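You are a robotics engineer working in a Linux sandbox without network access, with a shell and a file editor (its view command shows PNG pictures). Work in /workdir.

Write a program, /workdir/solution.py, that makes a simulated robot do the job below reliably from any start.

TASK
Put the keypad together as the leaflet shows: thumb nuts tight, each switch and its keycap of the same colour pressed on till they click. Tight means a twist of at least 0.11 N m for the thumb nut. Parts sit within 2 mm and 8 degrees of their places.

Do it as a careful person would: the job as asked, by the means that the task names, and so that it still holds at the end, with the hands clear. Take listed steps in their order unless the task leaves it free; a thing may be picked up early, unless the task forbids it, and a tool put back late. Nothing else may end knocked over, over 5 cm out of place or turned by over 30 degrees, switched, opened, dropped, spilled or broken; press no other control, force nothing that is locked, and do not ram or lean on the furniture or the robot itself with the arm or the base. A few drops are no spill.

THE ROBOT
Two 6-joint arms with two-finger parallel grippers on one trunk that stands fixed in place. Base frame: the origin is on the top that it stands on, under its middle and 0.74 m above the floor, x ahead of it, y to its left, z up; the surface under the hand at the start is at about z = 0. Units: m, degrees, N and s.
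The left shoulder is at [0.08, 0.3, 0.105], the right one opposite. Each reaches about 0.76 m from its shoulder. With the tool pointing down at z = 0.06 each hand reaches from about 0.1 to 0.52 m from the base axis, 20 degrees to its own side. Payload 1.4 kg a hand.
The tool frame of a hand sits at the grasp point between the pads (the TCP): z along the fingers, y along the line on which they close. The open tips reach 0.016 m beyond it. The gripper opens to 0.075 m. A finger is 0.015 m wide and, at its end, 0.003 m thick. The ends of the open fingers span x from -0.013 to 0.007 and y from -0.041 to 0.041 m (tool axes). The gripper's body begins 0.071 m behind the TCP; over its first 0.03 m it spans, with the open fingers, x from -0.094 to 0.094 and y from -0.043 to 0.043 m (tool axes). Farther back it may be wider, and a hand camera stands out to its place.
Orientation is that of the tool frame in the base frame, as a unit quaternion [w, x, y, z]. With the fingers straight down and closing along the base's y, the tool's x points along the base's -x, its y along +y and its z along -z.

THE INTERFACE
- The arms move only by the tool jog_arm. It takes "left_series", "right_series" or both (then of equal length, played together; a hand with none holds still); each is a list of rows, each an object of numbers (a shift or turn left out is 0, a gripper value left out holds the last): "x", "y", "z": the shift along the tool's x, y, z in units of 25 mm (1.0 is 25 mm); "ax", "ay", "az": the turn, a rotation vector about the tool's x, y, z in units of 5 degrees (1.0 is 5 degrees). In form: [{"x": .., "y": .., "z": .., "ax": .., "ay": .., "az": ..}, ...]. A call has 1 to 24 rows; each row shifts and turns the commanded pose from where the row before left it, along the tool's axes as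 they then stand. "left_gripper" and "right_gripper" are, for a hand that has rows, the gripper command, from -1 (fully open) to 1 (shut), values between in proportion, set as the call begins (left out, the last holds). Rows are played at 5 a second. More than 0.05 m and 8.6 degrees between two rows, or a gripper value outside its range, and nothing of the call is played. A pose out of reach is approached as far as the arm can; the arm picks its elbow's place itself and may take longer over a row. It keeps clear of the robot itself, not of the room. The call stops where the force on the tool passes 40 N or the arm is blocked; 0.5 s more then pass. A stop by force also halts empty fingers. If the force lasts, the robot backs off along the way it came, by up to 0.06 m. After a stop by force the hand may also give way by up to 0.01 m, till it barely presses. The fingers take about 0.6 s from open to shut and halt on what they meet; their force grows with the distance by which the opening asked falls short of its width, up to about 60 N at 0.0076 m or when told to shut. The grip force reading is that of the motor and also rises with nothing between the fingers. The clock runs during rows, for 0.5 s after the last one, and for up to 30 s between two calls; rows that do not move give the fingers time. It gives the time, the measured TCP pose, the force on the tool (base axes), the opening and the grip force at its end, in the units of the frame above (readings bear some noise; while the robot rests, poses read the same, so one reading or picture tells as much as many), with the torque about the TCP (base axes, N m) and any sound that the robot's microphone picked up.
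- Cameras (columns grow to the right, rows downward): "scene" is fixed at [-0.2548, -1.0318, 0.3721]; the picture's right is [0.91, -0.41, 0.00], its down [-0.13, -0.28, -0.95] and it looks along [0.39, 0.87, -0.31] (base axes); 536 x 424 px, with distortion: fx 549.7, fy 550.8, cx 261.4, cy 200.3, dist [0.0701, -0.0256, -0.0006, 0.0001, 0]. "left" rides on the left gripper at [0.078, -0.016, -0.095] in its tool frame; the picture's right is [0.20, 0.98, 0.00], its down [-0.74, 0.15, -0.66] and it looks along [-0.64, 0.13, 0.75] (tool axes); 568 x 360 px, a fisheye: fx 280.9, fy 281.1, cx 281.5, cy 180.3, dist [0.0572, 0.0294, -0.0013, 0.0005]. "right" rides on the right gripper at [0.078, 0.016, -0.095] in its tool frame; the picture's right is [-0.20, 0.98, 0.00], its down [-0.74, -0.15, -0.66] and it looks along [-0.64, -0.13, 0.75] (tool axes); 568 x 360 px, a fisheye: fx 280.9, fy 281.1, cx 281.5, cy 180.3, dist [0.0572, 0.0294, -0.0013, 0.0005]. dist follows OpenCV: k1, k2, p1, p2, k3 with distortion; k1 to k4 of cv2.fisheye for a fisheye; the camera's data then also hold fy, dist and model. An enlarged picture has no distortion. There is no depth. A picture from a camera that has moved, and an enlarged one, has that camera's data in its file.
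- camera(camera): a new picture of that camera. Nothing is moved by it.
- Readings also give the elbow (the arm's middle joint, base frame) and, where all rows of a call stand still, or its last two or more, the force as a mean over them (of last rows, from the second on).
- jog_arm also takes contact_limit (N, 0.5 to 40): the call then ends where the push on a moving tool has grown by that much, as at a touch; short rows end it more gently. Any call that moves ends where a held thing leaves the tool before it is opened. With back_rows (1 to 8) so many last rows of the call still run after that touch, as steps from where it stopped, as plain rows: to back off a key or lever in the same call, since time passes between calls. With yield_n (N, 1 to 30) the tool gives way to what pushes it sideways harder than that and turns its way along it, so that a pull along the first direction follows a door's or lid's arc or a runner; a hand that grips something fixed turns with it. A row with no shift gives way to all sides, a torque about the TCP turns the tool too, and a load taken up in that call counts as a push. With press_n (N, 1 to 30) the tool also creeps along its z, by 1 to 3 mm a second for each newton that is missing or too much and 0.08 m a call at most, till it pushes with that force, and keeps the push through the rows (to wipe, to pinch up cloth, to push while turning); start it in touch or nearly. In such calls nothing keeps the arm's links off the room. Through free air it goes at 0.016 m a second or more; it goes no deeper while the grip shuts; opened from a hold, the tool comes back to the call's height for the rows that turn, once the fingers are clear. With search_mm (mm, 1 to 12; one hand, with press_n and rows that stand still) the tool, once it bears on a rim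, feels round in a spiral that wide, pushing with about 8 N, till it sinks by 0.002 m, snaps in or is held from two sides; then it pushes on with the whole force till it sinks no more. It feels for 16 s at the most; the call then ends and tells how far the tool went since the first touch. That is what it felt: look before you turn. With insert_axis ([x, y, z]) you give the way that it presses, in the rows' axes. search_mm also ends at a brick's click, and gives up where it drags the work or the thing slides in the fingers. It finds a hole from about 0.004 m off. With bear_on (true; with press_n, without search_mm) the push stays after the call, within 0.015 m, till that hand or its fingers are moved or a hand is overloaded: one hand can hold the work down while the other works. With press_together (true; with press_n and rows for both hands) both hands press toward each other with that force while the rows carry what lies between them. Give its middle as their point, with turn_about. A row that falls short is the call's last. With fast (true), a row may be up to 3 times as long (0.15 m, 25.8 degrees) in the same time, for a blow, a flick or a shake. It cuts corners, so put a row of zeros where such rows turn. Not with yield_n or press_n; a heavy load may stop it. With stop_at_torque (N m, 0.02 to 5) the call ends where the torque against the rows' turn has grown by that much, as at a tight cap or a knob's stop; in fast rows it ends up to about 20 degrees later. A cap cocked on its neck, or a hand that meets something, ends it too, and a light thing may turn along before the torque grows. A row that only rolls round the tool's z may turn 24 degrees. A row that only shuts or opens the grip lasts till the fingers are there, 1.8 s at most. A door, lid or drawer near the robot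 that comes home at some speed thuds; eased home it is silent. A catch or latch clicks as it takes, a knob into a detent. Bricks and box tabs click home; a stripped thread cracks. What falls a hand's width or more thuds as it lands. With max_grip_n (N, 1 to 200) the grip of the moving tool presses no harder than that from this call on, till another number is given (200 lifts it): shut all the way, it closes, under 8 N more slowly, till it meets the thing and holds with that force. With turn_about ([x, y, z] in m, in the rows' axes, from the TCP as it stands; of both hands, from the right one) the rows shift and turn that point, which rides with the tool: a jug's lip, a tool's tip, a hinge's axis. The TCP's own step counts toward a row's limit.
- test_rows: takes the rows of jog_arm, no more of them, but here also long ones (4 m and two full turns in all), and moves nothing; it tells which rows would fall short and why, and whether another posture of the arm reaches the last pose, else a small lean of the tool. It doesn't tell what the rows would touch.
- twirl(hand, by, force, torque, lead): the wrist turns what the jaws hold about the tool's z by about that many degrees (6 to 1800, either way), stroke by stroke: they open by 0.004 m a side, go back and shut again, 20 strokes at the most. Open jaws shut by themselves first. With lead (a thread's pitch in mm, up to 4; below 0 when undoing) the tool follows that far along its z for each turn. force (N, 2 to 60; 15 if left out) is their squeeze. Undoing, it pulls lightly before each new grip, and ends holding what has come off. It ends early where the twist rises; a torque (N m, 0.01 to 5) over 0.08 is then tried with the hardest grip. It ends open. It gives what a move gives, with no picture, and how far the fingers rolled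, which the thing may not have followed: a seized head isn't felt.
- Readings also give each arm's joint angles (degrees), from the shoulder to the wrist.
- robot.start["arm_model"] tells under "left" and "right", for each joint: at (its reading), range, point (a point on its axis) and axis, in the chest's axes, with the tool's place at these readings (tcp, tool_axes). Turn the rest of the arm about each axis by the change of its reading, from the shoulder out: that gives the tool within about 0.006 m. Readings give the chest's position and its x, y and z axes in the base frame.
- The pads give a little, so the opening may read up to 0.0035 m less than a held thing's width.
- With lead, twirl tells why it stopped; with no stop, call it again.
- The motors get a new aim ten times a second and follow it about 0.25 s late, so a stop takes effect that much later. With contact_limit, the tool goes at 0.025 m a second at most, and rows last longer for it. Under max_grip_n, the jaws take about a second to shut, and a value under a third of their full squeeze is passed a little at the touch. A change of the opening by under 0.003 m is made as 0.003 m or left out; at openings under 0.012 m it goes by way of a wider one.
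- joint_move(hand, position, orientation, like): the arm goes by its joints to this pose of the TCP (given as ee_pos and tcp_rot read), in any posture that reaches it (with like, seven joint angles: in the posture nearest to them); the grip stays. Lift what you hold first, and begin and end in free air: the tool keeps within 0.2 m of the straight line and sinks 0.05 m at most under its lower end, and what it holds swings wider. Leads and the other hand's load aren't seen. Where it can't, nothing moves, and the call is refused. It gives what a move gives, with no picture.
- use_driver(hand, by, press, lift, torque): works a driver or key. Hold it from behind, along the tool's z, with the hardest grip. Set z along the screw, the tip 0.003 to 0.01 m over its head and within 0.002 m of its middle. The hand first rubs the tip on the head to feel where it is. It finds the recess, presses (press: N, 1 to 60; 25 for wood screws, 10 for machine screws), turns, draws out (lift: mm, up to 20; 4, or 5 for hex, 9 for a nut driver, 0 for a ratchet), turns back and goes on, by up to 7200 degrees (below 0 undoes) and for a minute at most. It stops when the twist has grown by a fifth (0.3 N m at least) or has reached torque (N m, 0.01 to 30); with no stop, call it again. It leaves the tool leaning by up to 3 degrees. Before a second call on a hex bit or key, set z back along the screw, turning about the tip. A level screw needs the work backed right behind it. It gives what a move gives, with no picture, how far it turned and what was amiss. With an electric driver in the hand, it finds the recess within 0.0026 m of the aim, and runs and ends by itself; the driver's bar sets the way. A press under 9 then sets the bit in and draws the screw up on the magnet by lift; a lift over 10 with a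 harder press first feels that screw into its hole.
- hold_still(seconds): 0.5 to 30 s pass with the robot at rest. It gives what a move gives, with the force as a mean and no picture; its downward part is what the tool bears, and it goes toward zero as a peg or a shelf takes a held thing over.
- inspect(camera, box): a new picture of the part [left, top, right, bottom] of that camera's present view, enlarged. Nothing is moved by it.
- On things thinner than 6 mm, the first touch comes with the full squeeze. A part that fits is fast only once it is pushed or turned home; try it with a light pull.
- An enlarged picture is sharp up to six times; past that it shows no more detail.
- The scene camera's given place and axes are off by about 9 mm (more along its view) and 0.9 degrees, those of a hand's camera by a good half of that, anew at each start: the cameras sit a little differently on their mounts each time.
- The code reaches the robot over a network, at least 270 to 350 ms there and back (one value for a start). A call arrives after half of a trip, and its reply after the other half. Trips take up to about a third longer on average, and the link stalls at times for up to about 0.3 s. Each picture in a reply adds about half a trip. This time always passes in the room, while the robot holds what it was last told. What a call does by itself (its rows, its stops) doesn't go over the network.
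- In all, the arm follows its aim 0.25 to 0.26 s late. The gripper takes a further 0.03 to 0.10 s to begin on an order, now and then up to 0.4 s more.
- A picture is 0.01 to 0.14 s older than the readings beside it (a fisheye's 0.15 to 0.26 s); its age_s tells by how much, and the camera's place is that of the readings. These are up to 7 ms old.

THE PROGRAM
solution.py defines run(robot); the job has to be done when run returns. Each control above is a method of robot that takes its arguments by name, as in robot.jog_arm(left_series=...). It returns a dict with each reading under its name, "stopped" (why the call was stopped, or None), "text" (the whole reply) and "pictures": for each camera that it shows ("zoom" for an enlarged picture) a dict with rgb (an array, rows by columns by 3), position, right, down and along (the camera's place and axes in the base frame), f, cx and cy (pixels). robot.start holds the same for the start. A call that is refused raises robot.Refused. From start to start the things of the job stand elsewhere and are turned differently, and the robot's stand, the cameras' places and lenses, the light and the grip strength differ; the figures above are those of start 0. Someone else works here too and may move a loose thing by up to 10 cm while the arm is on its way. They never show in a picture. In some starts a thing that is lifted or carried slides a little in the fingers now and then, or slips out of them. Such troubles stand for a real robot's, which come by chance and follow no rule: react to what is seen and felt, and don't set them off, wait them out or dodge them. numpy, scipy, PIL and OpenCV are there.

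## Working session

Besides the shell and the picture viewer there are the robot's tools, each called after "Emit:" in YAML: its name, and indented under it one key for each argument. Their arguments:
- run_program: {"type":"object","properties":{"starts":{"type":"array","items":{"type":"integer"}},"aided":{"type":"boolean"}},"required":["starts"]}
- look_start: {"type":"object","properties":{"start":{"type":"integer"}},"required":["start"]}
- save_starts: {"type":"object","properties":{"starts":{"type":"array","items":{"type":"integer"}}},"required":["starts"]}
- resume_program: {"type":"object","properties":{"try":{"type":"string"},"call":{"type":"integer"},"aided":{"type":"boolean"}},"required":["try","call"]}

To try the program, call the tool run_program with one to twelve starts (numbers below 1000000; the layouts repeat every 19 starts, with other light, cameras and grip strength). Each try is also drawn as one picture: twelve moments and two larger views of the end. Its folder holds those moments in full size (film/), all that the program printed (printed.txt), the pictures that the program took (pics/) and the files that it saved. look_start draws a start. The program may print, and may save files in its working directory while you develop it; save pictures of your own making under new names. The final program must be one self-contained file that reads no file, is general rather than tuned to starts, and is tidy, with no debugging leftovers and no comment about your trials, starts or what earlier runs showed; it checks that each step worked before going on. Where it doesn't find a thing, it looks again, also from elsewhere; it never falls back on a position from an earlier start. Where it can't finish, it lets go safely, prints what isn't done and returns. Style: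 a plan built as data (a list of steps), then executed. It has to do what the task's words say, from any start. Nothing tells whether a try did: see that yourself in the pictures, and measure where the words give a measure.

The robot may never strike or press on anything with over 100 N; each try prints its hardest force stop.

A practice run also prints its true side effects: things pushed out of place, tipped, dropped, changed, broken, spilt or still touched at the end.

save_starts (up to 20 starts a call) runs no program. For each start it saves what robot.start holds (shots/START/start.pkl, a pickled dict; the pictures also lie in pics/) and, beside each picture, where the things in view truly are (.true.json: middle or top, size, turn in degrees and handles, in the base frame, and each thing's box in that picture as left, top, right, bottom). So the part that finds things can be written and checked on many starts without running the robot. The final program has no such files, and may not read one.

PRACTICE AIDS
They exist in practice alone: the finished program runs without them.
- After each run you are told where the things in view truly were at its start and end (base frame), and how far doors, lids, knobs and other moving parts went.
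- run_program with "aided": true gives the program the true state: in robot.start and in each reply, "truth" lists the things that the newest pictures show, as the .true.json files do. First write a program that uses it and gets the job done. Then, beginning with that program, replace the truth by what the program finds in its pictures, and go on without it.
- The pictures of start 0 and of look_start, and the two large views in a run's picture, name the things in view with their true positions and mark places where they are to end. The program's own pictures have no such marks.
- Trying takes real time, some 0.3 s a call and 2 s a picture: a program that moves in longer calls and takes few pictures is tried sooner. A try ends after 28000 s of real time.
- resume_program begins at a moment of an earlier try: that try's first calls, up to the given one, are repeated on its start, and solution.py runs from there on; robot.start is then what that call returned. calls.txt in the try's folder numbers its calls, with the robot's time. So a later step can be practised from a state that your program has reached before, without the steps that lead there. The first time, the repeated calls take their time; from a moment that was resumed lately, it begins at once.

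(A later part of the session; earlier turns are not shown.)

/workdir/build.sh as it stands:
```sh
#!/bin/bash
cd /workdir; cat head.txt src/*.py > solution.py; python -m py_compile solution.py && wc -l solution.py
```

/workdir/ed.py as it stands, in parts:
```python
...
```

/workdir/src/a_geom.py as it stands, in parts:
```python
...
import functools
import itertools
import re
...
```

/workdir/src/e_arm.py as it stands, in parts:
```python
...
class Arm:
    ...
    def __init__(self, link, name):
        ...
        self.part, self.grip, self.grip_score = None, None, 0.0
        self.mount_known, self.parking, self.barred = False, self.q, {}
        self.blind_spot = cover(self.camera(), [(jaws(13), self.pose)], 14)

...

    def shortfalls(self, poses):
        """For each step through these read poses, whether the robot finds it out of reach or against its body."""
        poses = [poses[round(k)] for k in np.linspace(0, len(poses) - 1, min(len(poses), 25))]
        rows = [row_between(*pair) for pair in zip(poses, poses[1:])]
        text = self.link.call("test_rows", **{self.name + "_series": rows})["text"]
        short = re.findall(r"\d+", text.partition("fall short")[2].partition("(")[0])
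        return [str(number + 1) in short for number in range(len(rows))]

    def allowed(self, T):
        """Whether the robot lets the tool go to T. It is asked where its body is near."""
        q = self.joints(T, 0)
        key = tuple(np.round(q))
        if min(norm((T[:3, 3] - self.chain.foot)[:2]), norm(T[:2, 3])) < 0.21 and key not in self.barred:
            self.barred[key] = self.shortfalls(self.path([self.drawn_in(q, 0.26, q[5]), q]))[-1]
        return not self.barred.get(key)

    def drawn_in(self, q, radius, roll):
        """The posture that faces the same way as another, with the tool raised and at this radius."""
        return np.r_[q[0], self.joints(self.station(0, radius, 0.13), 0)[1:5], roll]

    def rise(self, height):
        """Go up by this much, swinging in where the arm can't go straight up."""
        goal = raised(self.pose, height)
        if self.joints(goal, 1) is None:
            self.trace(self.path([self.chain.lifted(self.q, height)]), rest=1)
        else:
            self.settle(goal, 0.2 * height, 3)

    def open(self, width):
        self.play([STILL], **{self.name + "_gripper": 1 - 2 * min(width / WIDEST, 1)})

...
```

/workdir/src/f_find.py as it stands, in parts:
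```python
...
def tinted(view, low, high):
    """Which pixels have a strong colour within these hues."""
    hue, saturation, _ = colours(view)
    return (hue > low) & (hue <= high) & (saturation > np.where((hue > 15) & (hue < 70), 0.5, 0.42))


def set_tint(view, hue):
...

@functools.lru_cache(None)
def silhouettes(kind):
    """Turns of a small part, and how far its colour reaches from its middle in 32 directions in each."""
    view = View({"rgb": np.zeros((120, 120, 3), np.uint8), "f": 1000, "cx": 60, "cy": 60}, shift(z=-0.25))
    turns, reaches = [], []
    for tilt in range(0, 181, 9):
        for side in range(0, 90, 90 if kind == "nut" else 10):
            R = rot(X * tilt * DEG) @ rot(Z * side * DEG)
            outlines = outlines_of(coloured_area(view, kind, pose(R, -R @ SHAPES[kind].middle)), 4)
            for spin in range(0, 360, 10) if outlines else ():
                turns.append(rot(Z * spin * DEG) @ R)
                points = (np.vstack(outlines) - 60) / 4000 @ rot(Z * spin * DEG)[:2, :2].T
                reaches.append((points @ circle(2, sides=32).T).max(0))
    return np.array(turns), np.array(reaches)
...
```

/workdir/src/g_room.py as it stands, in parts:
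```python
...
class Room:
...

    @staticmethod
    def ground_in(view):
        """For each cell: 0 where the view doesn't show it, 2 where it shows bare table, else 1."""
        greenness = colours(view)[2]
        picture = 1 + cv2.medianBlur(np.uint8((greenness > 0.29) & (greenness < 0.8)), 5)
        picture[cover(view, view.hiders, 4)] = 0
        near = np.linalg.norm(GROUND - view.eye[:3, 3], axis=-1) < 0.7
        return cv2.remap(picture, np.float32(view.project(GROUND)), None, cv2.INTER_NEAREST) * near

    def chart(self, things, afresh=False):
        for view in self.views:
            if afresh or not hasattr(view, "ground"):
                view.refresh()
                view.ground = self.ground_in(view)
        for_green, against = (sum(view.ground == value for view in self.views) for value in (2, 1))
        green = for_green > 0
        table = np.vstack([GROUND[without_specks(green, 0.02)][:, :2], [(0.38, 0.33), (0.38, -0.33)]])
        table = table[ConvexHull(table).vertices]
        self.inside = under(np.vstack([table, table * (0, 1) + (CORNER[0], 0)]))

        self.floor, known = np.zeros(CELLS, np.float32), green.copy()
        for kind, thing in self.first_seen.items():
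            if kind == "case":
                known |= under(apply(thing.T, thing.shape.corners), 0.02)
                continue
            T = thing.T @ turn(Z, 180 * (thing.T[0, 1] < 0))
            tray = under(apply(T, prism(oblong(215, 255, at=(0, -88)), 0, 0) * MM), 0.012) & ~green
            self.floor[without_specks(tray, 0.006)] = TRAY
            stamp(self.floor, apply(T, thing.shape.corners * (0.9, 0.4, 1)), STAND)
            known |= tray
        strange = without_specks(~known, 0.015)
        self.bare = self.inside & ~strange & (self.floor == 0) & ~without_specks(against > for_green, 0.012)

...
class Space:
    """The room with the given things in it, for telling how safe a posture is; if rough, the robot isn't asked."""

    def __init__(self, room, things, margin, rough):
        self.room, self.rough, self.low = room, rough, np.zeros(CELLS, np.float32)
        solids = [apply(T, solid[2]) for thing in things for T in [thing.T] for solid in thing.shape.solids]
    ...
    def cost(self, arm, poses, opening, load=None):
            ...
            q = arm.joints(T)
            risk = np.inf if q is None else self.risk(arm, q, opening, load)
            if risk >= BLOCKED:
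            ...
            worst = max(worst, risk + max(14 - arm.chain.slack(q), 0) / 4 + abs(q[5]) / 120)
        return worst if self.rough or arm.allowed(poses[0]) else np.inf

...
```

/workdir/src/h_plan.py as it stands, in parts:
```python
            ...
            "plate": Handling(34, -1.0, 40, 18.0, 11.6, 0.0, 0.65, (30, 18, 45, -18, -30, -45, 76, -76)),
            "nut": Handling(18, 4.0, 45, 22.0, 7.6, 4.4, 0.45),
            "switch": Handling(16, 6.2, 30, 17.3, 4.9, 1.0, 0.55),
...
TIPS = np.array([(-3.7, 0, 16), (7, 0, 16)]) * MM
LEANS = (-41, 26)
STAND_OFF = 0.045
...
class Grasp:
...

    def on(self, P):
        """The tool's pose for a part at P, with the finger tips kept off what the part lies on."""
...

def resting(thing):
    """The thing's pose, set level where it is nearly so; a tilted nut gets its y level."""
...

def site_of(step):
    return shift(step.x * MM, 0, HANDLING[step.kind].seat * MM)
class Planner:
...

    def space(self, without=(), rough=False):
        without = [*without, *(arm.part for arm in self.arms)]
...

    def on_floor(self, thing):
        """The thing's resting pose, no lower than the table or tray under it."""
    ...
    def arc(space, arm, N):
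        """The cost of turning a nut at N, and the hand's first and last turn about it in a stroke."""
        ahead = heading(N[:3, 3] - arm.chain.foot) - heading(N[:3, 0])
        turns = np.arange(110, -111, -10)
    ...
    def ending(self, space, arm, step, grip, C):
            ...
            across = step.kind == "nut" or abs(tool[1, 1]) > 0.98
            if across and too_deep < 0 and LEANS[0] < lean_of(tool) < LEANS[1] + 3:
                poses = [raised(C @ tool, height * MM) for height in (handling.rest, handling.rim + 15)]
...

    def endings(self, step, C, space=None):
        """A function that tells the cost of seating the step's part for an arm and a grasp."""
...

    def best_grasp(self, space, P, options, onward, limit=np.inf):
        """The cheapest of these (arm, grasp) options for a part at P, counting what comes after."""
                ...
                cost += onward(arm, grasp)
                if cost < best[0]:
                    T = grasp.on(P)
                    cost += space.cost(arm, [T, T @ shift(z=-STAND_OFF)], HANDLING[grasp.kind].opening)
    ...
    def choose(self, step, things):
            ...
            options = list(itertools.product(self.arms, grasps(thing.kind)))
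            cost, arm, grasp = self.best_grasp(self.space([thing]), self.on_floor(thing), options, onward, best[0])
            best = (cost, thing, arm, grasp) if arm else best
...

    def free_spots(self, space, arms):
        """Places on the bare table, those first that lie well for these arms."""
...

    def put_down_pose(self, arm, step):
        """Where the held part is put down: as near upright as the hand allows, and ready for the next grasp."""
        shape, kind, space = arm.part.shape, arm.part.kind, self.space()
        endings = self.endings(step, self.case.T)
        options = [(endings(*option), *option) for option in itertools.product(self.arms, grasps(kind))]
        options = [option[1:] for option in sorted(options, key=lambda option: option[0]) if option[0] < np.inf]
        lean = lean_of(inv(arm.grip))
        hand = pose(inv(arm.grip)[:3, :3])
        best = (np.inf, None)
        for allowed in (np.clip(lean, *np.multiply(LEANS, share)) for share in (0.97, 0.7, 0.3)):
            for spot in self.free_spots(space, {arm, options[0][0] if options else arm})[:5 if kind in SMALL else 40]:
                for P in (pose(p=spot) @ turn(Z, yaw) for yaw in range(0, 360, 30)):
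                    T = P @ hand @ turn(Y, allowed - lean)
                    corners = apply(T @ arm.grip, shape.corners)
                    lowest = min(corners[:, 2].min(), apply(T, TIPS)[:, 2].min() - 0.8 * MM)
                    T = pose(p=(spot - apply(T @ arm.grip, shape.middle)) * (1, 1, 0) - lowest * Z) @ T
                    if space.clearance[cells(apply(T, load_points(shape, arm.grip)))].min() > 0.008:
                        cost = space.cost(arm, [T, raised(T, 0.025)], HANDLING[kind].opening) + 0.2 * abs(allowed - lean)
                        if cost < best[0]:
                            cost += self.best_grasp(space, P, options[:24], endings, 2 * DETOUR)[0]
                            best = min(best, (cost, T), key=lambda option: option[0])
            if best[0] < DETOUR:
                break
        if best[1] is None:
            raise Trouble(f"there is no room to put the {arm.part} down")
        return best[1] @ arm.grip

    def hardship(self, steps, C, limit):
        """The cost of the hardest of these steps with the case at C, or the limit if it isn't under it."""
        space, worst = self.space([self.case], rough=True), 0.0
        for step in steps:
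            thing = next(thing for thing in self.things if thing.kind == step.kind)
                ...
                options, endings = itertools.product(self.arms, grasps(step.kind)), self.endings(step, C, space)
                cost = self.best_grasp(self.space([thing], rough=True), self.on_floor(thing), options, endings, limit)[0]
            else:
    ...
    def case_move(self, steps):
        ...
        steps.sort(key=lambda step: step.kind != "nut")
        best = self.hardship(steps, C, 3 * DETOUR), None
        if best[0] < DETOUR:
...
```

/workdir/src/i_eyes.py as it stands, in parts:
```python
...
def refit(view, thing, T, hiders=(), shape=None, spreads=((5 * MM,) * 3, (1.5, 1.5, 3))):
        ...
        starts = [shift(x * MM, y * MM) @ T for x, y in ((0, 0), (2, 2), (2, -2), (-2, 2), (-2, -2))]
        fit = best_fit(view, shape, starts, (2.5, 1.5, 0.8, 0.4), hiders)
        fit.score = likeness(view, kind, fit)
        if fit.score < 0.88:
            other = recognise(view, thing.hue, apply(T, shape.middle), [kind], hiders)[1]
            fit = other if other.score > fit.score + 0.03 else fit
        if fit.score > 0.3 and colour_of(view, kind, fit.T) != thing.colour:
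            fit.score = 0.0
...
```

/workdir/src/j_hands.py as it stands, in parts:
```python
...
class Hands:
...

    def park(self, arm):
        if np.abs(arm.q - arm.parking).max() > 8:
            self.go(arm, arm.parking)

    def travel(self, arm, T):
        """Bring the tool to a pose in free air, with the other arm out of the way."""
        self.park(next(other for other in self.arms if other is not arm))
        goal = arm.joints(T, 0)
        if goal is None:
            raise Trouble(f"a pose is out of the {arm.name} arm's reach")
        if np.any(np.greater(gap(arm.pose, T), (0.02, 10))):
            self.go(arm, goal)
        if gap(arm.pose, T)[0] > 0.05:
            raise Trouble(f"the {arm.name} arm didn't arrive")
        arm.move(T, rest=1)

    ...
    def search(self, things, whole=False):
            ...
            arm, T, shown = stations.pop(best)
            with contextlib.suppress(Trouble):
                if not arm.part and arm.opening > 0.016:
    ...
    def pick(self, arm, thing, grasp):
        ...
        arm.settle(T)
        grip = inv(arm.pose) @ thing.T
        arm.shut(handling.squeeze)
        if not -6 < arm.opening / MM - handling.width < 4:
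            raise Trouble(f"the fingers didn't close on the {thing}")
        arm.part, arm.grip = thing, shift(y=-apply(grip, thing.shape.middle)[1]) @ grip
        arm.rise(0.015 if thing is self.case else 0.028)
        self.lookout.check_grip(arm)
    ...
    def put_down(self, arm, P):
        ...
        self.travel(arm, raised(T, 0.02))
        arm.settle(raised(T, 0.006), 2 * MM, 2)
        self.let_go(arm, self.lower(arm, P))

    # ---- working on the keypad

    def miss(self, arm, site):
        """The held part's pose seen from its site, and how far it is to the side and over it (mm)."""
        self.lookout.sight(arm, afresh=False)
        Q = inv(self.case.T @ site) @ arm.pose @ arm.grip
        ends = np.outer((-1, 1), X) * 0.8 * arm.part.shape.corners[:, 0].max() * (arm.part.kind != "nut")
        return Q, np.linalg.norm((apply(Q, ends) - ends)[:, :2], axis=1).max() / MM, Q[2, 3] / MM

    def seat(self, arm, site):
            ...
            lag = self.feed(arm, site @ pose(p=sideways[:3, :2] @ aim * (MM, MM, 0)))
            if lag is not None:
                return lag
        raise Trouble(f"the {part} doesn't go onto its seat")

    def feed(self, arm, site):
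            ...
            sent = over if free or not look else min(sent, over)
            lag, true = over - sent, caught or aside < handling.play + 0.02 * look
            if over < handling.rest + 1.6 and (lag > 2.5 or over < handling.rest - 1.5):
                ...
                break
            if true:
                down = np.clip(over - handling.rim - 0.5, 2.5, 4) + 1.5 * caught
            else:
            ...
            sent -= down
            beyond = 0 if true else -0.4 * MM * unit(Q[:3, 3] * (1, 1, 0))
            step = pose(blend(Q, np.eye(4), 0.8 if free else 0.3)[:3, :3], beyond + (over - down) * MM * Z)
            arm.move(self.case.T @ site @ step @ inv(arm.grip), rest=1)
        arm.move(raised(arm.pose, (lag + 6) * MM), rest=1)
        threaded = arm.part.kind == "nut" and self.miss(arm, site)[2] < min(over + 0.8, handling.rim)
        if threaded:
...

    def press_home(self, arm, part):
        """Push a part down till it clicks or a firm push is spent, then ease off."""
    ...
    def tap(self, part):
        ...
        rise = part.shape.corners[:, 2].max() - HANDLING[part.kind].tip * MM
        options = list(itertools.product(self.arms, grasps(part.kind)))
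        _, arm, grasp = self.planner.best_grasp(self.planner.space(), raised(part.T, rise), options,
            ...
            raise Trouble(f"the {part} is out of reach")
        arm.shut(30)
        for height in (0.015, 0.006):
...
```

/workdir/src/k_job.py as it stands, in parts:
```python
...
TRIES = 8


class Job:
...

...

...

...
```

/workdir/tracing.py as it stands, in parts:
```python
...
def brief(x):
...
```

View /workdir/v/a.png

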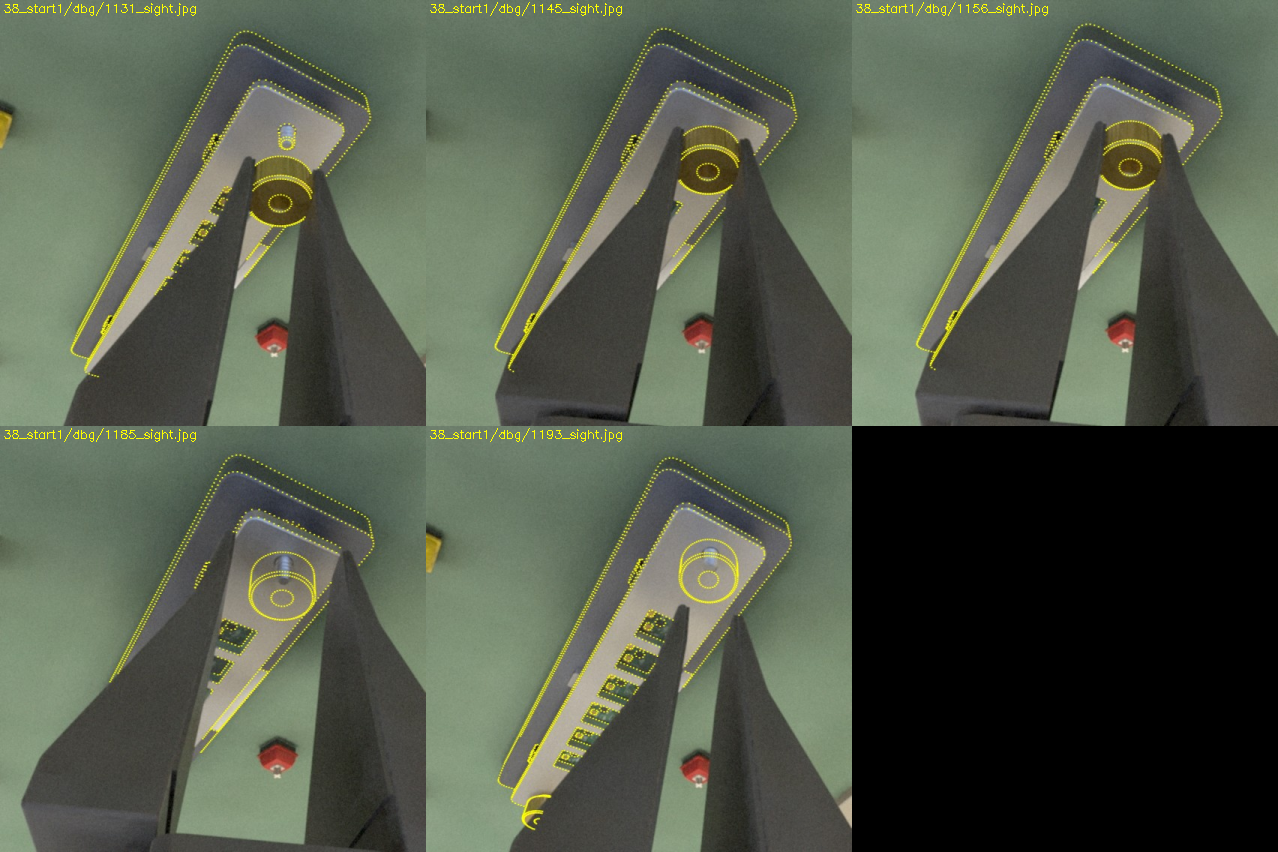

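```bash
cd /workdir; cat > n1.py <<'E'
import re,glob,sys
for f in sorted(glob.glob(f'runs/{sys.argv[1]}_start*/log.txt')):
    txt=open(f).read()
    for m in re.finditer(r'=== STEP (\d+) (\w+) the (.*?) call.*?(?==== STEP|\Z)',txt,re.S):
        if sys.argv[2] not in m[3]: continue
        for fd in re.finditer(r'feed\(.*?\n(.*?)= \((.*?),',m[0],re.S):
            ms=re.findall(r'miss \[(.*?)\]',fd[1]); v=[[float(x) for x in r.split()] for r in ms]
            print(f.split('/')[1][4:],m[1],' '.join('%.1f'%r[2] for r in v[-7:]),'| xy %.1f %.1f'%tuple(v[-1][:2]),fd[2].replace('np.float64(','')[:4])
E
python n1.py 038 nut
```

```text
start0 3 6.1 6.1 6.1 6.0 6.1 6.1 10.0 | xy -0.9 4.2 None
start0 3 7.5 8.5 7.9 6.9 8.0 6.2 5.9 | xy 0.4 -0.3 3.97
start0 4 15.0 12.1 9.1 8.8 7.6 6.4 5.9 | xy -0.7 0.4 3.45
start1 3 6.3 6.4 6.4 6.2 6.1 6.1 5.8 | xy 0.5 -0.9 9.63
start1 4 8.6 9.5 6.1 6.1 6.1 6.2 9.9 | xy 0.1 -2.1 None
start1 4 9.9 12.9 7.8 6.0 5.9 | xy -0.2 0.4 4.64
start1 4 16.2 11.1 6.0 6.0 6.0 | xy -0.0 0.1 7.91
start2 3 8.7 9.5 8.4 7.1 6.8 6.7 4.3 | xy -0.7 -0.5 5.85
start2 4 8.2 8.3 6.8 6.4 6.3 6.3 12.8 | xy -0.4 0.7 None
start2 4 7.2 6.2 6.2 6.2 6.2 6.2 10.7 | xy 0.0 0.7 None
start2 4 11.0 9.3 7.0 8.6 7.5 6.4 5.8 | xy 0.0 -0.3 3.91
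start3 3 11.8 7.8 7.4 7.3 6.9 5.1 3.8 | xy 0.8 -0.1 3.32
start3 4 7.8 7.7 7.7 7.7 6.4 6.0 5.6 | xy 0.9 0.6 4.45
start4 3 6.7 6.5 6.4 6.4 6.3 6.0 3.9 | xy 0.9 -1.3 3.57
start4 4 15.2 11.1 6.4 6.2 6.2 5.6 | xy -0.5 0.4 6.74
start5 3 17.3 12.3 9.1 6.5 5.9 3.9 3.8 | xy -0.8 -0.9 5.80
start5 4 6.6 6.6 6.6 6.6 6.5 6.5 10.5 | xy 4.4 1.1 None
start5 4 7.5 7.4 7.2 6.5 6.5 6.5 11.2 | xy 2.1 0.2 None
start5 4 7.5 6.4 6.5 6.6 6.5 4.7 3.2 | xy 0.6 -0.4 4.70
start6 3 8.8 8.0 7.6 7.3 7.1 4.6 4.7 | xy -0.2 -0.1 4.07
start6 4 6.6 6.6 6.5 6.5 6.5 6.5 12.7 | xy 3.2 2.9 None
start6 4 6.9 6.4 6.4 6.4 6.4 6.4 12.5 | xy -1.2 -0.6 None
start6 4 6.6 6.6 7.5 7.1 6.8 6.0 5.9 | xy 0.2 0.8 4.85
start7 3 14.4 11.3 7.6 4.5 4.7 | xy -0.7 0.6 4.22
start7 4 17.1 13.0 8.4 7.0 6.0 5.6 | xy -0.5 0.2 5.09
start8 3 16.5 11.7 9.2 7.4 3.9 3.7 | xy 0.6 0.9 3.79
start8 4 6.5 6.6 6.4 6.3 6.3 6.2 6.9 | xy 0.0 -0.0 0.0
start9 3 8.3 7.7 7.7 6.8 6.6 5.5 3.9 | xy -0.5 -0.6 3.79
start9 4 14.7 8.7 8.7 12.0 7.4 6.3 5.2 | xy 0.6 -0.2 2.83
```

```bash
cd /workdir; cat > e1.py <<'E'
from ed import *
# ---- arm
sub('e_arm','self.mount_known, self.parking, self.barred = False, self.q, {}','self.mount_known, self.parking, self.barred = False, self.q, []')
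between('e_arm','    def shortfalls(self, poses):','    def rise(self, height):','''    def shortfalls(self, poses):
        """For each step through these read poses, whether the robot finds it out of reach or against its body."""
        poses = [poses[round(k)] for k in np.linspace(0, len(poses) - 1, min(len(poses), 25))]
        rows = [row_between(*pair) for pair in zip(poses, poses[1:])]
        text = self.link.call("test_rows", **{self.name + "_series": rows})["text"]
        short = re.findall(r"\\d+", text.partition("fall short")[2].partition("(")[0])
        return [str(number + 1) in short for number in range(len(rows))]

    def cramped(self, T):
        """Whether the tool is near the robot's own body at T."""
        return min(norm((T[:3, 3] - self.chain.foot)[:2]), norm(T[:2, 3])) < 0.21

    def is_barred(self, q):
        return any(np.abs(q - other).max() < 3 for other in self.barred)

    def allowed(self, T):
        """Whether the robot lets the tool go to T. It is asked where its body is near."""
        q = self.joints(T, -3)
        if q is None or self.is_barred(q):
            return False
        if self.cramped(T) and self.shortfalls(self.path([self.drawn_in(q, 0.26, q[5]), q]))[-1]:
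            self.barred.append(q)
        return not self.is_barred(q)

    def drawn_in(self, q, radius, roll):
        """The posture that faces the same way as another, with the tool raised and at this radius."""
        bent = self.chain.solve(self.station(0, radius, 0.13), -np.inf).clip(self.chain.low + 2, self.chain.high - 2)
        return np.r_[q[0], bent[1:5], roll]

''')
# ---- room
sub('g_room','''    """The room with the given things in it, for telling how safe a posture is; if rough, the robot isn't asked."""

    def __init__(self, room, things, margin, rough):
        self.room, self.rough, self.low = room, rough, np.zeros(CELLS, np.float32)''','''    """The room with the given things in it, for telling how safe a posture is."""

    def __init__(self, room, things, margin):
        self.room, self.low = room, np.zeros(CELLS, np.float32)''')
sub('g_room','risk = np.inf if q is None else self.risk(arm, q, opening, load)','risk = np.inf if q is None or arm.is_barred(q) else self.risk(arm, q, opening, load)')
sub('g_room','return worst if self.rough or arm.allowed(poses[0]) else np.inf','return worst')
# ---- plan
sub('h_plan','"nut": Handling(18, 4.0, 45, 22.0, 7.6, 4.4, 0.45)','"nut": Handling(18, 4.0, 45, 22.0, 7.6, 5.2, 0.45)')
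between('h_plan','LEANS = (-41, 26)','    def on(self, P):','''LEANS = (-42, 31)
SKEWS, CANTS = (0, 14, -14, 27, -27), (0, 10, -10, 18, -18)
TOPPLES, ON_ITS_SIDE = 43, 108
STAND_OFF = 0.045
DETOUR = 30.0


@dataclass(frozen=True)
class Grasp:
    """A way to hold a part: the hand's turn about the part's z, its lean about the closing line, its place along it.

    Where there is no room for that, the hand is skewed or canted, and the part turns to the pads as they shut.
    """
    kind: str
    yaw: float = 0
    lean: float = 0
    offset: float = 0
    skew: float = 0
    cant: float = 0

    @property
    def drawback(self):
        askew = abs(self.skew) / 3 + abs(self.cant) / 1.5
        return 0.6 * HANDLING[self.kind].offsets.index(self.offset) + (DETOUR + askew if askew else 0)

    @functools.cached_property
    def T(self):
        T = turn(Z, self.yaw) @ shift(-self.offset * MM) @ pose(DOWN)
        if abs(self.lean) > 48:
            T = T @ turn(Y, self.lean) @ turn(Z, self.skew) @ turn(X, self.cant) @ pose(p=3 * MM * Z - PAD)
            return raised(T, SHAPES[self.kind].middle[2])
        T = T @ turn(Z, self.skew) @ turn(X, self.cant) @ turn(Y, self.lean) @ pose(p=-PAD)
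        return raised(T, HANDLING[self.kind].tip * MM / (1 + abs(self.cant) / 10) - apply(T, TIPS)[:, 2].min())

''')
between('h_plan','@functools.lru_cache(None)\ndef grasps(kind):','def resting(thing):','''@functools.lru_cache(None)
def grasps(kind, askew=False):
    """The ways to hold a part: the square ones, or all."""
    if kind in LARGE:
        return [Grasp(kind, *way) for way in itertools.product((0, 180), range(-36, 25, 12), HANDLING[kind].offsets)]
    yaws, leans = range(0, 360, 30 if kind == "nut" else 90), range(-180, 180, 6)
    ways = {*itertools.product(yaws, [*leans, *range(50, 110, 2), *range(-110, -49, 2)], (0,), (0,), (0,))}
    if askew:
        ways |= {*itertools.product(yaws, leans, (0,), SKEWS[:1 if kind == "nut" else None], CANTS)}
    return [Grasp(kind, *way) for way in sorted(ways)]


''')
between('h_plan','    def space(self, without=(), rough=False):','    def on_floor(self, thing):','''    def space(self, without=()):
        without = [*without, *(arm.part for arm in self.arms)]
        return Space(self.room, [thing for thing in self.things if thing.found and thing not in without], self.margin)

''')
sub('h_plan','''        """The cost of turning a nut at N, and the hand's first and last turn about it in a stroke."""
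''','''        """The cost of turning a nut at N, and the hand's first and last turn about it in a stroke."""
''')
sub('h_plan','LEANS[0] < lean_of(tool) < LEANS[1] + 3','LEANS[0] < lean_of(tool) < LEANS[1]')
between('h_plan','    def best_grasp(self, space, P, options, onward, limit=np.inf):','    def free_spots(self, space, arms):','''    def ranked(self, space, P, options, onward, limit=np.inf):
        """These (arm, grasp) options for a part at P with their costs, counting what comes after; cheapest first."""
        def rest_of(arm, grasp):
            T = grasp.on(P)
            tried = sum(other is arm and np.all(np.less(gap(T, B), (0.015, 15))) for other, B in self.failed)
            return 6 * tried + space.cost(arm, [T, T @ shift(z=-STAND_OFF)], HANDLING[grasp.kind].opening)

        stages = (lambda arm, grasp: np.inf if arm.chain.solve(P @ grasp.T, -10) is None else 0, onward, rest_of)
        queue = []
        for number, (arm, grasp) in enumerate(options):
            R = P[:3, :3] @ grasp.T[:3, :3]
            if abs(R[2, 1]) < 0.42 and LEANS[0] < lean_of(R) < LEANS[1]:
                heapq.heappush(queue, (0.06 * abs(lean_of(R)) + 25 * abs(R[2, 1]) + grasp.drawback, number, 0, arm, grasp))
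        while queue and queue[0][0] < limit:
            cost, number, stage, arm, grasp = heapq.heappop(queue)
            if stage == len(stages):
                yield cost, arm, grasp
            else:
                heapq.heappush(queue, (cost + stages[stage](arm, grasp), number, stage + 1, arm, grasp))

    def best_grasp(self, space, P, options, onward, limit=np.inf):
        return next(self.ranked(space, P, options, onward, limit), (limit, None, None))

    def onward(self, step):
        """A function that tells the cost of all that follows a grasp: seating the part, or putting it down first."""
        endings = self.endings(step, self.case.T)

        def cost(arm, grasp):
            left_over = max(LEANS[0] - grasp.lean, grasp.lean - LEANS[1], 0)
            detours = 1 + (step.kind in LARGE) + (left_over > TOPPLES)
            return min(endings(arm, grasp), DETOUR * detours + 0.2 * left_over + 2 * np.clip(left_over - 30, 0, 15))

        return cost

    def choices(self, step, things):
        """The ways to take one of these things for a step, as (thing, arm, grasp), the better ones first."""
        options, onward = list(itertools.product(self.arms, grasps(step.kind, True))), self.onward(step)

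        def ways(thing):
            for cost, arm, grasp in self.ranked(self.space([thing]), self.on_floor(thing), options, onward):
                yield cost, (thing, arm, grasp)

        return (way for _, way in heapq.merge(*map(ways, things), key=lambda option: option[0]))

''')
between('h_plan','    def put_down_pose(self, arm, step):','    def hardship(self, steps, C, limit):','''    def put_down_pose(self, arm, step):
        """Where the held part is put down: as near upright as the hand allows, and ready for the next grasp."""
        shape, kind, space, onward = arm.part.shape, arm.part.kind, self.space(), self.onward(step)
        options = sorted(itertools.product(self.arms, grasps(kind)), key=lambda option: onward(*option))
        lean, hand, load = lean_of(inv(arm.grip)), pose(inv(arm.grip)[:3, :3]), load_points(shape, arm.grip)
        spots = self.free_spots(space, {arm, options[0][0]})[:5 if kind in SMALL else 40]
        best = (np.inf, None)
        for share in (0.99, 0.93, 0.7, 0.3):
            tilt = np.clip(lean, *np.multiply(LEANS, share)) - lean
            falls = abs(tilt) > TOPPLES
            lying = hand @ turn(Y, np.sign(tilt) * ON_ITS_SIDE * falls) @ inv(hand)
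            for spot, yaw in itertools.product(spots, range(0, 360, 30)):
                T = turn(Z, yaw) @ hand @ turn(Y, tilt)
                lowest = min(apply(T @ arm.grip, shape.corners)[:, 2].min(), apply(T, TIPS)[:, 2].min() - 0.8 * MM)
                T = pose(p=(spot - apply(T @ arm.grip, shape.middle)) * (1, 1, 0) - lowest * Z) @ T
                if space.clearance[cells(apply(T, load))].min() > 0.008:
                    cost = space.cost(arm, [T, raised(T, 0.025)], HANDLING[kind].opening)
                    cost += 0.2 * abs(tilt) + 2 * np.clip(abs(tilt) - 30, 0, 15) * (not falls)
                    if cost < best[0]:
                        P = pose(p=spot) @ turn(Z, yaw) @ lying
                        P = raised(P, -arm.part.lowest(P))
                        limit = min(best[0] - cost, 4 * DETOUR)
                        cost += self.best_grasp(space, P, options[:None if falls else 24], onward, limit)[0]
                        best = (cost, T) if cost < best[0] - 1e-6 else best
            if best[0] < DETOUR:
                break
        if best[1] is None:
            raise Trouble(f"there is no room to put the {arm.part} down")
        return best[1] @ arm.grip

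''')
sub('h_plan','self.space([self.case], rough=True), 0.0','self.space([self.case]), 0.0')
sub('h_plan','self.space([thing], rough=True)','self.space([thing])')
between('h_plan','        best = self.hardship(steps, C, 3 * DETOUR), None','                if cost < best[0]:\n                    def onward','''        level = angle(C[:3, 2], Z) < 3
        best = self.hardship(steps, C, 3 * DETOUR) if level else 4 * DETOUR, None
        if best[0] < DETOUR:
            return None
        flat = at_height(pose(swing(C[:3, 2], Z) @ C[:3, :3], C[:3, 3]), C[2, 3] * level)
        footprint = np.mgrid[-100:101:5, -26:27:4, 0:1].reshape(3, -1).T * MM
        moves = itertools.product(*[np.arange(-0.09, 0.091, 0.015)] * 2, range(-60, 61, 12))
        for size, x, y, yaw in sorted((np.hypot(x, y) / 0.004 + abs(yaw) / 3, x, y, yaw) for x, y, yaw in moves):
            goal = shift(x, y) @ flat @ turn(Z, yaw)
            clearance = space.clearance[cells(apply(goal, footprint))].min()
            size += max(0.03 - clearance, 0) / MM
            if size + 5 < best[0] and clearance > 0.014:
                cost = size + self.hardship(steps, goal, best[0] - size)
''')
sub('head.txt','import itertools','import heapq\nimport itertools')
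# ---- hands
sub('j_hands','''    def park(self, arm):
        if np.abs(arm.q - arm.parking).max() > 8:
            self.go(arm, arm.parking)
''','''    def park(self, arm):
        if np.abs(arm.q - arm.parking).max() > 8:
            self.go(arm, arm.parking)

    def make_way(self, arm):
        self.park(next(other for other in self.arms if other is not arm))

    def permits(self, arm, poses, opening=None):
        """Whether the robot lets the tool take all these poses, with the fingers so far open."""
        if any(map(arm.cramped, poses)):
            self.make_way(arm)
            if opening and abs(arm.opening - opening) > 3 * MM:
                arm.open(opening)
        return all([arm.allowed(T) for T in poses])
''')
sub('j_hands','''        self.park(next(other for other in self.arms if other is not arm))
        goal = arm.joints(T, 0)''','''        self.make_way(arm)
        goal = arm.joints(T, 0)''')
sub('j_hands','''        arm.shut(handling.squeeze)
        if not -6 < arm.opening / MM - handling.width < 4:''','''        if abs(T[2, 1]) > 0.12:  # canted fingers would wedge it against the table
            arm.shut(12)
            arm.move(raised(arm.pose, 5 * MM))
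        arm.shut(handling.squeeze)
        if not -6 < arm.opening / MM - handling.width < 4:''')
sub('j_hands','''        arm.part, arm.grip = thing, shift(y=-apply(grip, thing.shape.middle)[1]) @ grip
''','''        grip = inv(T) @ resting(thing) if grasp.skew or grasp.cant else grip
        arm.part, arm.grip = thing, between_pads(thing, grip)
''') if 0 else None
sub('j_hands','''        arm.part, arm.grip = thing, shift(y=-apply(grip, thing.shape.middle)[1]) @ grip
''','''        middle, across = apply(grip, thing.shape.middle), grip[:3, :3] @ rot(Z * grasp.yaw * DEG) @ Y
        squared = swing(across, Y) @ grip[:3, :3] if thing.kind in SMALL else grip[:3, :3]
        arm.part, arm.grip = thing, pose(squared, middle * (1, 0, 1) - squared @ thing.shape.middle)
''')
sub('j_hands',"        grip = inv(arm.pose) @ thing.T\n","        grip = inv(arm.pose) @ resting(thing)\n")
sub('j_hands','''            if lag is not None:
                return lag
        raise Trouble(f"the {part} doesn't go onto its seat")''','''            if lag is not None and (part.kind != "nut" or self.catches(arm, site, lag)):
                return lag
        raise Trouble(f"the {part} doesn't go onto its seat")''')
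sub('j_hands','lag, true = over - sent,','lag, centred = over - sent,')
sub('j_hands','            if true:\n','            if centred:\n')
sub('j_hands','beyond = 0 if true else','beyond = 0 if centred else')
between('j_hands','        arm.move(raised(arm.pose, (lag + 6) * MM), rest=1)\n        threaded','    def press_home(self, arm, part):','''        if arm.part.kind == "nut" and over < handling.rim + 0.5:
            return lag
        arm.move(raised(arm.pose, (lag + 6) * MM), rest=1)
        return None

    def catches(self, arm, site, lag):
        """Turn a nut that is pressed on its stud; tell whether it has sunk or withstands a light pull."""
        start, N = arm.pose, arm.pose @ arm.grip
        _, first, last = self.planner.arc(self.planner.seating_space(), arm, self.case.T @ site)
        arm.trace([arm.aim(N @ turn(Z, -degrees) @ inv(arm.grip)) for degrees in np.arange(0, first - last, 8)])
        over = self.miss(arm, site)[2]
        if over < HANDLING["nut"].rest - 0.4:
            return True
        arm.move(raised(arm.pose, (lag + 6) * MM), rest=1)
        caught = self.miss(arm, site)[2] < over + 1
        arm.move(raised(arm.pose, -6 * MM) if caught else raised(start, 5 * MM))
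        return caught

''')
E
python e1.py; cat lib.py | head -30; grep -n "arc(\|choose\|best_grasp" src/*.py
```

```text
"""dev: all of src + debugging helpers"""
import pickle,glob,os,sys,time
for _f in sorted(glob.glob('/workdir/src/*.py')): exec(compile(open(_f).read(),_f,'exec'))
np.set_printoptions(precision=2,suppress=True,linewidth=200)
def draw(view,shape,T,hiders=(),im=None,col=(0,255,255),s=1):
    if im is None:
        im=view.rgb[:,:,::-1].copy(); im=cv2.resize(np.uint8(255*(im/255.)**0.7),None,fx=s,fy=s,interpolation=cv2.INTER_CUBIC)
    i,o=visible_edges(view,shape,T,hiders)
    for u in view.project(apply(T,shape.points[i])):
        u=(u+0.5)*s-0.5; cv2.circle(im,(int(round(u[0]*16)),int(round(u[1]*16))),8,col,-1,cv2.LINE_AA,4)
    return im
def grid(ims,cols,out,scale=1):
    h=max(i.shape[0] for i in ims); w=max(i.shape[1] for i in ims); rows=(len(ims)+cols-1)//cols
    M=np.zeros((rows*h,cols*w,3),np.uint8)
    for k,i in enumerate(ims):
        r,c=divmod(k,cols); M[r*h:r*h+i.shape[0],c*w:c*w+i.shape[1]]=i
    if scale!=1: M=cv2.resize(M,None,fx=scale,fy=scale,interpolation=cv2.INTER_AREA)
    cv2.imwrite(out,M)
def crop(im,u,half,s=1):
    u=np.int32(np.array(u)*s); h=int(half*s); p=cv2.copyMakeBorder(im,h,h,h,h,cv2.BORDER_CONSTANT)
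    u=np.clip(u,0,np.array(im.shape[1::-1])); return p[u[1]:u[1]+2*h,u[0]:u[0]+2*h]
def load(run):
    L=pickle.load(open(run+'/log.pkl','rb'))
    for p in L[1]: p['rgb']=cv2.imdecode(p['rgb'],1)
    return L
def tpose(t): return pose(rot(Z*t['yaw']*DEG),[*t['centre'][:2],t['foot_top_z'][0]])
def six(T): return np.r_[T[:3,3]*1e3,rotvec(T[:3,:3])/DEG].round(2)
src/h_plan.py:137:    def arc(space, arm, N):
src/h_plan.py:152:            cost, first, _ = self.arc(space, arm, C @ site)
src/h_plan.py:204:    def best_grasp(self, space, P, options, onward, limit=np.inf):
src/h_plan.py:261:                        cost += self.best_grasp(space, P, options[:None if falls else 24], onward, limit)[0]
src/h_plan.py:276:                cost = self.best_grasp(self.space([thing]), self.on_floor(thing), options, endings, limit)[0]
src/h_plan.py:305:                    _, arm, grasp = self.best_grasp(space, C, itertools.product(self.arms, grasps("case")), onward)
src/j_hands.py:246:        _, arm, grasp = self.planner.best_grasp(self.planner.space(), raised(part.T, rise), options,
src/j_hands.py:263:        _, first, last = self.planner.arc(self.planner.seating_space(), arm, nut.T)
src/k_job.py:89:            thing, arm, grasp = self.planner.choose(step, self.hands.find(loose))Traceback (most recent call last):
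  File "/workdir/e1.py", line 195, in <module>
    sub('head.txt','import itertools','import heapq\nimport itertools')
    ~~~^^^^^^^^^^^^^^^^^^^^^^^^^^^^^^^^^^^^^^^^^^^^^^^^^^^^^^^^^^^^^^^^
  File "/workdir/ed.py", line 2, in sub
    f='/workdir/'+(f if '.' in f else 'src/'+f+'.py'); s=open(f).read(); assert a in s,(f,a); assert n!=1 or s.count(a)==1,('many',a); open(f,'w').write(s.replace(a,b))
                                                                                ^^^^^^
AssertionError: ('/workdir/head.txt', 'import itertools')
```

```bash
cd /workdir; python - <<'E'
s=open('e1.py').read()
i=s.index("# ---- hands")
open('e2.py','w').write("from ed import *\nsub('a_geom','import itertools','import heapq\\nimport itertools')\n"+s[i:])
E
python e2.py; cat > e3.py <<'E'
from ed import *
between('h_plan','    @staticmethod\n    def arc(space, arm, N):','    def endings(self, step, C, space=None):','''    @staticmethod
    def arc(space, arm, N):
        """The cost of turning a nut at N, the hand's first and last turn about it in a stroke, and its poses."""
        turns = heading(N[:3, 3] - arm.chain.foot) - heading(N[:3, 0]) + np.arange(110, -111, -10)
        poses = [raised(N @ Grasp("nut", degrees).T, 0.004) for degrees in turns]
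        costs = [space.cost(arm, [T], 0.03) for T in poses]
        cost, first, last = min((max(costs[k:k + count + 1]) + 0.6 * (17 - count), k, k + count)
                                for count in range(7, 18) for k in range(len(turns) - count))
        return cost, turns[first], turns[last], poses[first:last + 1]

    def ending(self, space, arm, step, grip, C):
        """The cost of seating a part that is held so, with the case at C, its best site and the tool's poses there."""
        handling, site, best = HANDLING[step.kind], site_of(step), (np.inf, None, [])
        if step.kind == "nut":
            if angle(grip[:3, 2], -Z) > 8:
                return best
            cost, first, _, stroke = self.arc(space, arm, C @ site)
            turns = [first - heading(-inv(grip)[:3, 0])] * int(cost < np.inf)
        else:
            cost, turns, stroke = 0.0, range(0, 360, SYMMETRY[step.kind]), None
        for seat in (site @ turn(Z, degrees) for degrees in turns):
            tool = seat @ inv(grip)
            too_deep = site[2, 3] + (handling.tip - 2.5) * MM - apply(tool, TIPS)[:, 2].min()
            across = step.kind == "nut" or abs(tool[1, 1]) > 0.98
            if across and too_deep < 0 and LEANS[0] < lean_of(tool) < LEANS[1] - 2:
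                poses = [raised(C @ tool, height * MM) for height in (handling.rest, handling.rim + 15)]
                total = cost + space.cost(arm, poses, handling.opening) + 0.12 * abs(lean_of(tool))
                total += softness(arm, poses[0]) * (0.3 if step.kind in LARGE else 1) + 20 * tool[0, 0] * site[0, 3]
                best = min(best, (total, seat, stroke or poses[:1]), key=cost_of)
        return best

''')
sub('h_plan','key=lambda option: option[0]','key=cost_of',0)
sub('h_plan','def site_of(step):','def cost_of(option):\n    return option[0]\n\n\ndef site_of(step):')
sub('j_hands','_, first, last = self.planner.arc(self.planner.seating_space(), arm, self.case.T @ site)','first, last = self.planner.arc(self.planner.seating_space(), arm, self.case.T @ site)[1:3]')
sub('j_hands','_, first, last = self.planner.arc(self.planner.seating_space(), arm, nut.T)','first, last = self.planner.arc(self.planner.seating_space(), arm, nut.T)[1:3]')
between('j_hands','        options = list(itertools.product(self.arms, grasps(part.kind)))','        arm.shut(30)','''        ways = self.planner.ranked(self.planner.space(), raised(part.T, rise),
                                   itertools.product(self.arms, grasps(part.kind)),
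                                   lambda arm, grasp: abs(grasp.lean) / 4 + softness(arm, part.T))
        for _, arm, grasp in ways:
            if self.permits(arm, [raised(part.T, rise) @ grasp.T]):
                break
        else:
            raise Trouble(f"the {part} is out of reach")
''')
between('k_job','    def put_aside(self, arm):','    def stand(self, step):','''    def put_aside(self, arm, step=None):
        """Put the held part down on the table, ready for its step."""
        if arm.part is self.case:
            return self.hands.put_down(arm, self.planner.on_floor(self.case))
        for _ in range(TRIES):
            P = self.planner.put_down_pose(arm, step or self.plan[self.things.index(arm.part)])
            if self.hands.permits(arm, [P @ inv(arm.grip)]):
                return self.hands.put_down(arm, P)
        raise Trouble(f"there is no way to put the {arm.part} down")

''')
between('k_job','    def fetch(self, step):','            lag = self.hands.seat(arm, site)','''    def choose(self, step):
        """The loose part to take for a step, and the arm and grasp for it."""
        loose = [thing for thing in self.things if (thing.kind, thing.colour) == (step.kind, step.colour)
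                 and thing.site is None]
        for thing, arm, grasp in itertools.islice(self.planner.choices(step, self.hands.find(loose)), 120):
            if self.hands.permits(arm, [grasp.on(self.planner.on_floor(thing))], HANDLING[thing.kind].opening):
                return thing, arm, grasp
        for thing in loose:
            thing.found = False
        raise Trouble("there is no way to take it")

    def fetch(self, step):
        """The arm that holds the step's part, after picking it up if need be."""
        for _ in range(6):
            for arm in self.hands.arms:
                if arm.part:
                    return arm
            thing, arm, grasp = self.choose(step)
            if self.hands.approach(arm, thing, grasp):
                self.hands.pick(arm, thing, grasp)
        raise Trouble("it isn't where it was")

    def bring(self, step):
        """Get the step's part onto its seat, by way of other places if need be. Gives the tool's lag there."""
        relays = 0
        for _ in range(TRIES):
            self.hands.find([self.case])
            arm = self.fetch(step)
            cost, site, poses = self.planner.ending(self.planner.seating_space(), arm, step, arm.grip, self.case.T)
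            if site is None or (cost > DETOUR and relays < 2 and cost > DETOUR + self.planner.least(step, self.case.T)):
                relays += 1
                self.put_aside(arm, step)
                continue
            if not self.hands.permits(arm, poses):
                continue
''')
sub('k_job','''            except Trouble as trouble:
                print(f"{step}: {trouble}")''','''            except MISHAPS as trouble:
                print(f"{step}: {trouble}")''')
sub('k_job','contextlib.suppress(Trouble)','contextlib.suppress(*MISHAPS)',0)
sub('k_job','TRIES = 8\n','TRIES = 8\nMISHAPS = (Trouble, ArithmeticError, LookupError, TypeError, ValueError, cv2.error)\n')
sub('tracing.py',"for n in('choose','put_down_pose','case_move'): hook(Planner,n,None,True)","for n in('put_down_pose','case_move'): hook(Planner,n,None,True)\nhook(Job,'choose',None,True); hook(Hands,'catches',lambda r,*a:r)")
sub('tracing.py',"return 'g(%d,%d,%d)'%(x.yaw,x.lean,x.offset)","return 'g(%d,%d,%d%s)'%(x.yaw,x.lean,x.offset,',%d,%d'%(x.skew,x.cant) if x.skew or x.cant else '')")
sub('tracing.py',"lib.print=lambda *a: (log('PRINT',*a),builtins.print(*a))","lib.print=lambda *a: (log('PRINT',*a),builtins.print(*[str(x)[:110] for x in a]),sys.exc_info()[0] not in (None,Trouble) and log(traceback.format_exc()))")
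E
python e3.py; cat > p1.py <<'E'
from tracing import *
for run,nm,k in (('038_start9','red switch',5),('038_start2','red switch',5),('038_start4','red switch',5),('038_start0','red switch',5)):
    job,n=pickle.load(open(f'runs/{run}/step5.pkl','rb')); pl=job.planner
    for a in pl.arms: a.barred=[]
    ths=[t for t in job.things if t.kind=='switch' and t.found and (str(t)==nm or angle(t.T[:3,2],Z)>50)]
    for th in ths:
        step=job.plan[job.things.index(th)]; t=time.process_time(); print(run,th,brief(th.T),'tilt %.0f'%angle(th.T[:3,2],Z))
        for c,arm,g in itertools.islice(pl.ranked(pl.space([th]),pl.on_floor(th),list(itertools.product(pl.arms,grasps('switch',True))),pl.onward(step)),5):
            print('   %.1f'%c,arm.name,brief(g),'lean %.0f'%lean_of(g.on(pl.on_floor(th))),'%.1fs'%(time.process_time()-t))
E
python p1.py
```

```text
038_start9 red switch <606 170 3 h-99 t1> tilt 1
   68.3 left g(90,-24,0,0,10) lean -24 0.5s
   68.7 left g(90,-36,0,0,10) lean -36 0.5s
   72.4 left g(90,-24,0,-14,10) lean -24 0.5s
   73.0 left g(90,-36,0,14,10) lean -36 0.5s
   73.0 left g(0,-42,0,-27,0) lean -42 0.5s
038_start2 red switch <122 361 3 h99 t1> tilt 1
   14.3 left g(0,24,0) lean 24 0.1s
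   41.8 left g(0,30,0) lean 30 0.2s
   48.6 left g(0,24,0,14,0) lean 24 0.3s
   53.3 left g(0,24,0,0,-10) lean 24 0.4s
   53.5 left g(0,24,0,14,-10) lean 24 0.4s
038_start2 yellow switch <168 278 13 h-7 t66> tilt 114
   124.9 left g(180,144,0) lean 29 0.2s
   157.7 left g(180,144,0,-14,0) lean 28 0.4s
   161.7 left g(180,144,0,-27,0) lean 25 0.4s
   161.9 left g(180,138,0,-27,0) lean 20 0.4s
   163.2 left g(180,144,0,-14,10) lean 28 0.5s
038_start4 red switch <397 497 3 h-36 t0> tilt 0
   2.6 left g(90,0,0) lean -0 0.1s
   2.9 left g(0,0,0) lean 0 0.1s
   4.5 left g(180,0,0) lean -0 0.1s
   4.7 left g(90,-12,0) lean -12 0.1s
   5.1 left g(0,-12,0) lean -12 0.1s
038_start4 purple switch <406 337 14 h-174 t67> tilt 113
   72.6 left g(90,-84,0) lean 30 0.1s
   106.7 left g(90,-86,0) lean 28 0.1s
   108.8 left g(90,-78,0,-27,18) lean 23 0.1s
   109.0 left g(90,-88,0) lean 26 0.1s
   109.2 left g(90,-90,0) lean 24 0.1s
038_start0 red switch <111 107 3 h174 t1> tilt 1
   0.6 right g(180,0,0) lean 0 0.1s
   1.9 right g(270,-12,0) lean -12 0.1s
   2.8 right g(180,-12,0) lean -12 0.1s
   3.0 right g(0,-12,0) lean -12 0.1s
   3.1 right g(180,12,0) lean 12 0.1s
```

```bash
cd /workdir; cat > e4.py <<'E'
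from ed import *
sub('j_hands','''        arm.settle(raised(T, 0.006), 2 * MM, 2)
        self.let_go(arm, self.lower(arm, P))
''','''        arm.settle(raised(T, 0.006), 2 * MM, 2)
        lag = self.lower(arm, P)
        if arm.part.kind in SMALL and angle(P[:3, 2], Z) > 20:  # held lightly and dragged, it rolls upright in the pads
            arm.shut(4)
            start = arm.read
            arm.trace([start, *(pose(p=(-3 * unit(P[:3, 2] * (1, 1, 0)) - Z) * k * MM) @ start for k in range(1, 5))], 1)
            up = inv(arm.pose)[:3, :3] @ Z
            R, middle = swing(arm.grip[:3, 2], up) @ arm.grip[:3, :3], apply(arm.grip, arm.part.shape.middle)
            arm.grip = pose(R, middle - R @ arm.part.shape.middle)
        self.let_go(arm, lag)
''')
sub('i_eyes','''        fit = best_fit(view, shape, starts, (2.5, 1.5, 0.8, 0.4), hiders)
        fit.score = likeness(view, kind, fit)
        if fit.score < 0.88:
            other = recognise(view, thing.hue, apply(T, shape.middle), [kind], hiders)[1]
            fit = other if other.score > fit.score + 0.03 else fit
''','''        fits = [best_fit(view, shape, starts, (2.5, 1.5, 0.8, 0.4), hiders)]
        fits[0].score = likeness(view, kind, fits[0])
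        if fits[0].score < 0.88:
            fits.append(best_fit(view, shape, starts, (1.5, 0.8, 0.4), hiders, ((1.5 * MM,) * 3, (1, 1, 2))))
            fits[1].score = likeness(view, kind, fits[1])
            fits.append(recognise(view, thing.hue, apply(T, shape.middle), [kind], hiders)[1])
        fit = max(fits, key=lambda fit: fit.score - 0.012 * min(gap(thing.alike(fit.T, T), T)[1], 12))
''')
sub('f_find','''    hue, saturation, _ = colours(view)
    patch = cover(view, [(SHAPES[kind], T)]) & ~cover(view, view.hiders)
    patch &= saturation >= np.percentile(saturation[patch], 50)
    return float(np.median(hue[patch]))''','''    hue, saturation, _ = colours(view)
    patch = (coloured_area(view, kind, T) > 0) & ~cover(view, view.hiders)
    chroma = (saturation ** 2 * view.rgb.max(-1))[patch]
    return float(np.median(hue[patch][chroma >= np.median(chroma)])) if patch.any() else np.inf''')
sub('tracing.py',"first=int(resume.split('step')[-1][:-4])","first=int(resume.split('step')[-1][:-4]); [setattr(a,'barred',list(a.barred)*isinstance(a.barred,list)) for a in job.hands.arms]")
sub('tracing.py',"job.plan[first:last]","[job.plan[k] for k in last] if isinstance(last,list) else job.plan[first:last]")
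E
python e4.py; ls runs/038_start1/dbg/*green_switch.pkl | head; ls runs/038_start4/dbg/*purple_switch.pkl | head -20; grep -h "STEP [345] " runs/038_start{1,2,4,9}/log.txt
```

```text
runs/038_start1/dbg/1862_green_switch.pkl
runs/038_start4/dbg/0844_purple_switch.pkl
runs/038_start4/dbg/0852_purple_switch.pkl
runs/038_start4/dbg/0879_purple_switch.pkl
runs/038_start4/dbg/0943_purple_switch.pkl
runs/038_start4/dbg/0948_purple_switch.pkl
runs/038_start4/dbg/0982_purple_switch.pkl
runs/038_start4/dbg/0986_purple_switch.pkl
runs/038_start4/dbg/1018_purple_switch.pkl
runs/038_start4/dbg/1124_purple_switch.pkl
runs/038_start4/dbg/1127_purple_switch.pkl
runs/038_start4/dbg/1133_purple_switch.pkl
runs/038_start4/dbg/1184_purple_switch.pkl
runs/038_start4/dbg/1215_purple_switch.pkl
runs/038_start4/dbg/1270_purple_switch.pkl
runs/038_start4/dbg/1278_purple_switch.pkl
=== STEP 3 tighten the brass nut call 922 t 524 real 535
=== STEP 4 tighten the brass nut call 1058 t 793 real 806
=== STEP 5 click the red switch call 1579 t 1380 real 1340
=== STEP 3 tighten the brass nut call 194 t 234 real 263
=== STEP 4 tighten the brass nut call 319 t 497 real 535
=== STEP 5 click the red switch call 488 t 812 real 877
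=== STEP 3 tighten the brass nut call 209 t 248 real 266
=== STEP 4 tighten the brass nut call 374 t 526 real 562
=== STEP 5 click the red switch call 490 t 775 real 851
=== STEP 3 tighten the brass nut call 176 t 197 real 221
=== STEP 4 tighten the brass nut call 321 t 464 real 505
=== STEP 5 click the red switch call 542 t 858 real 940
```

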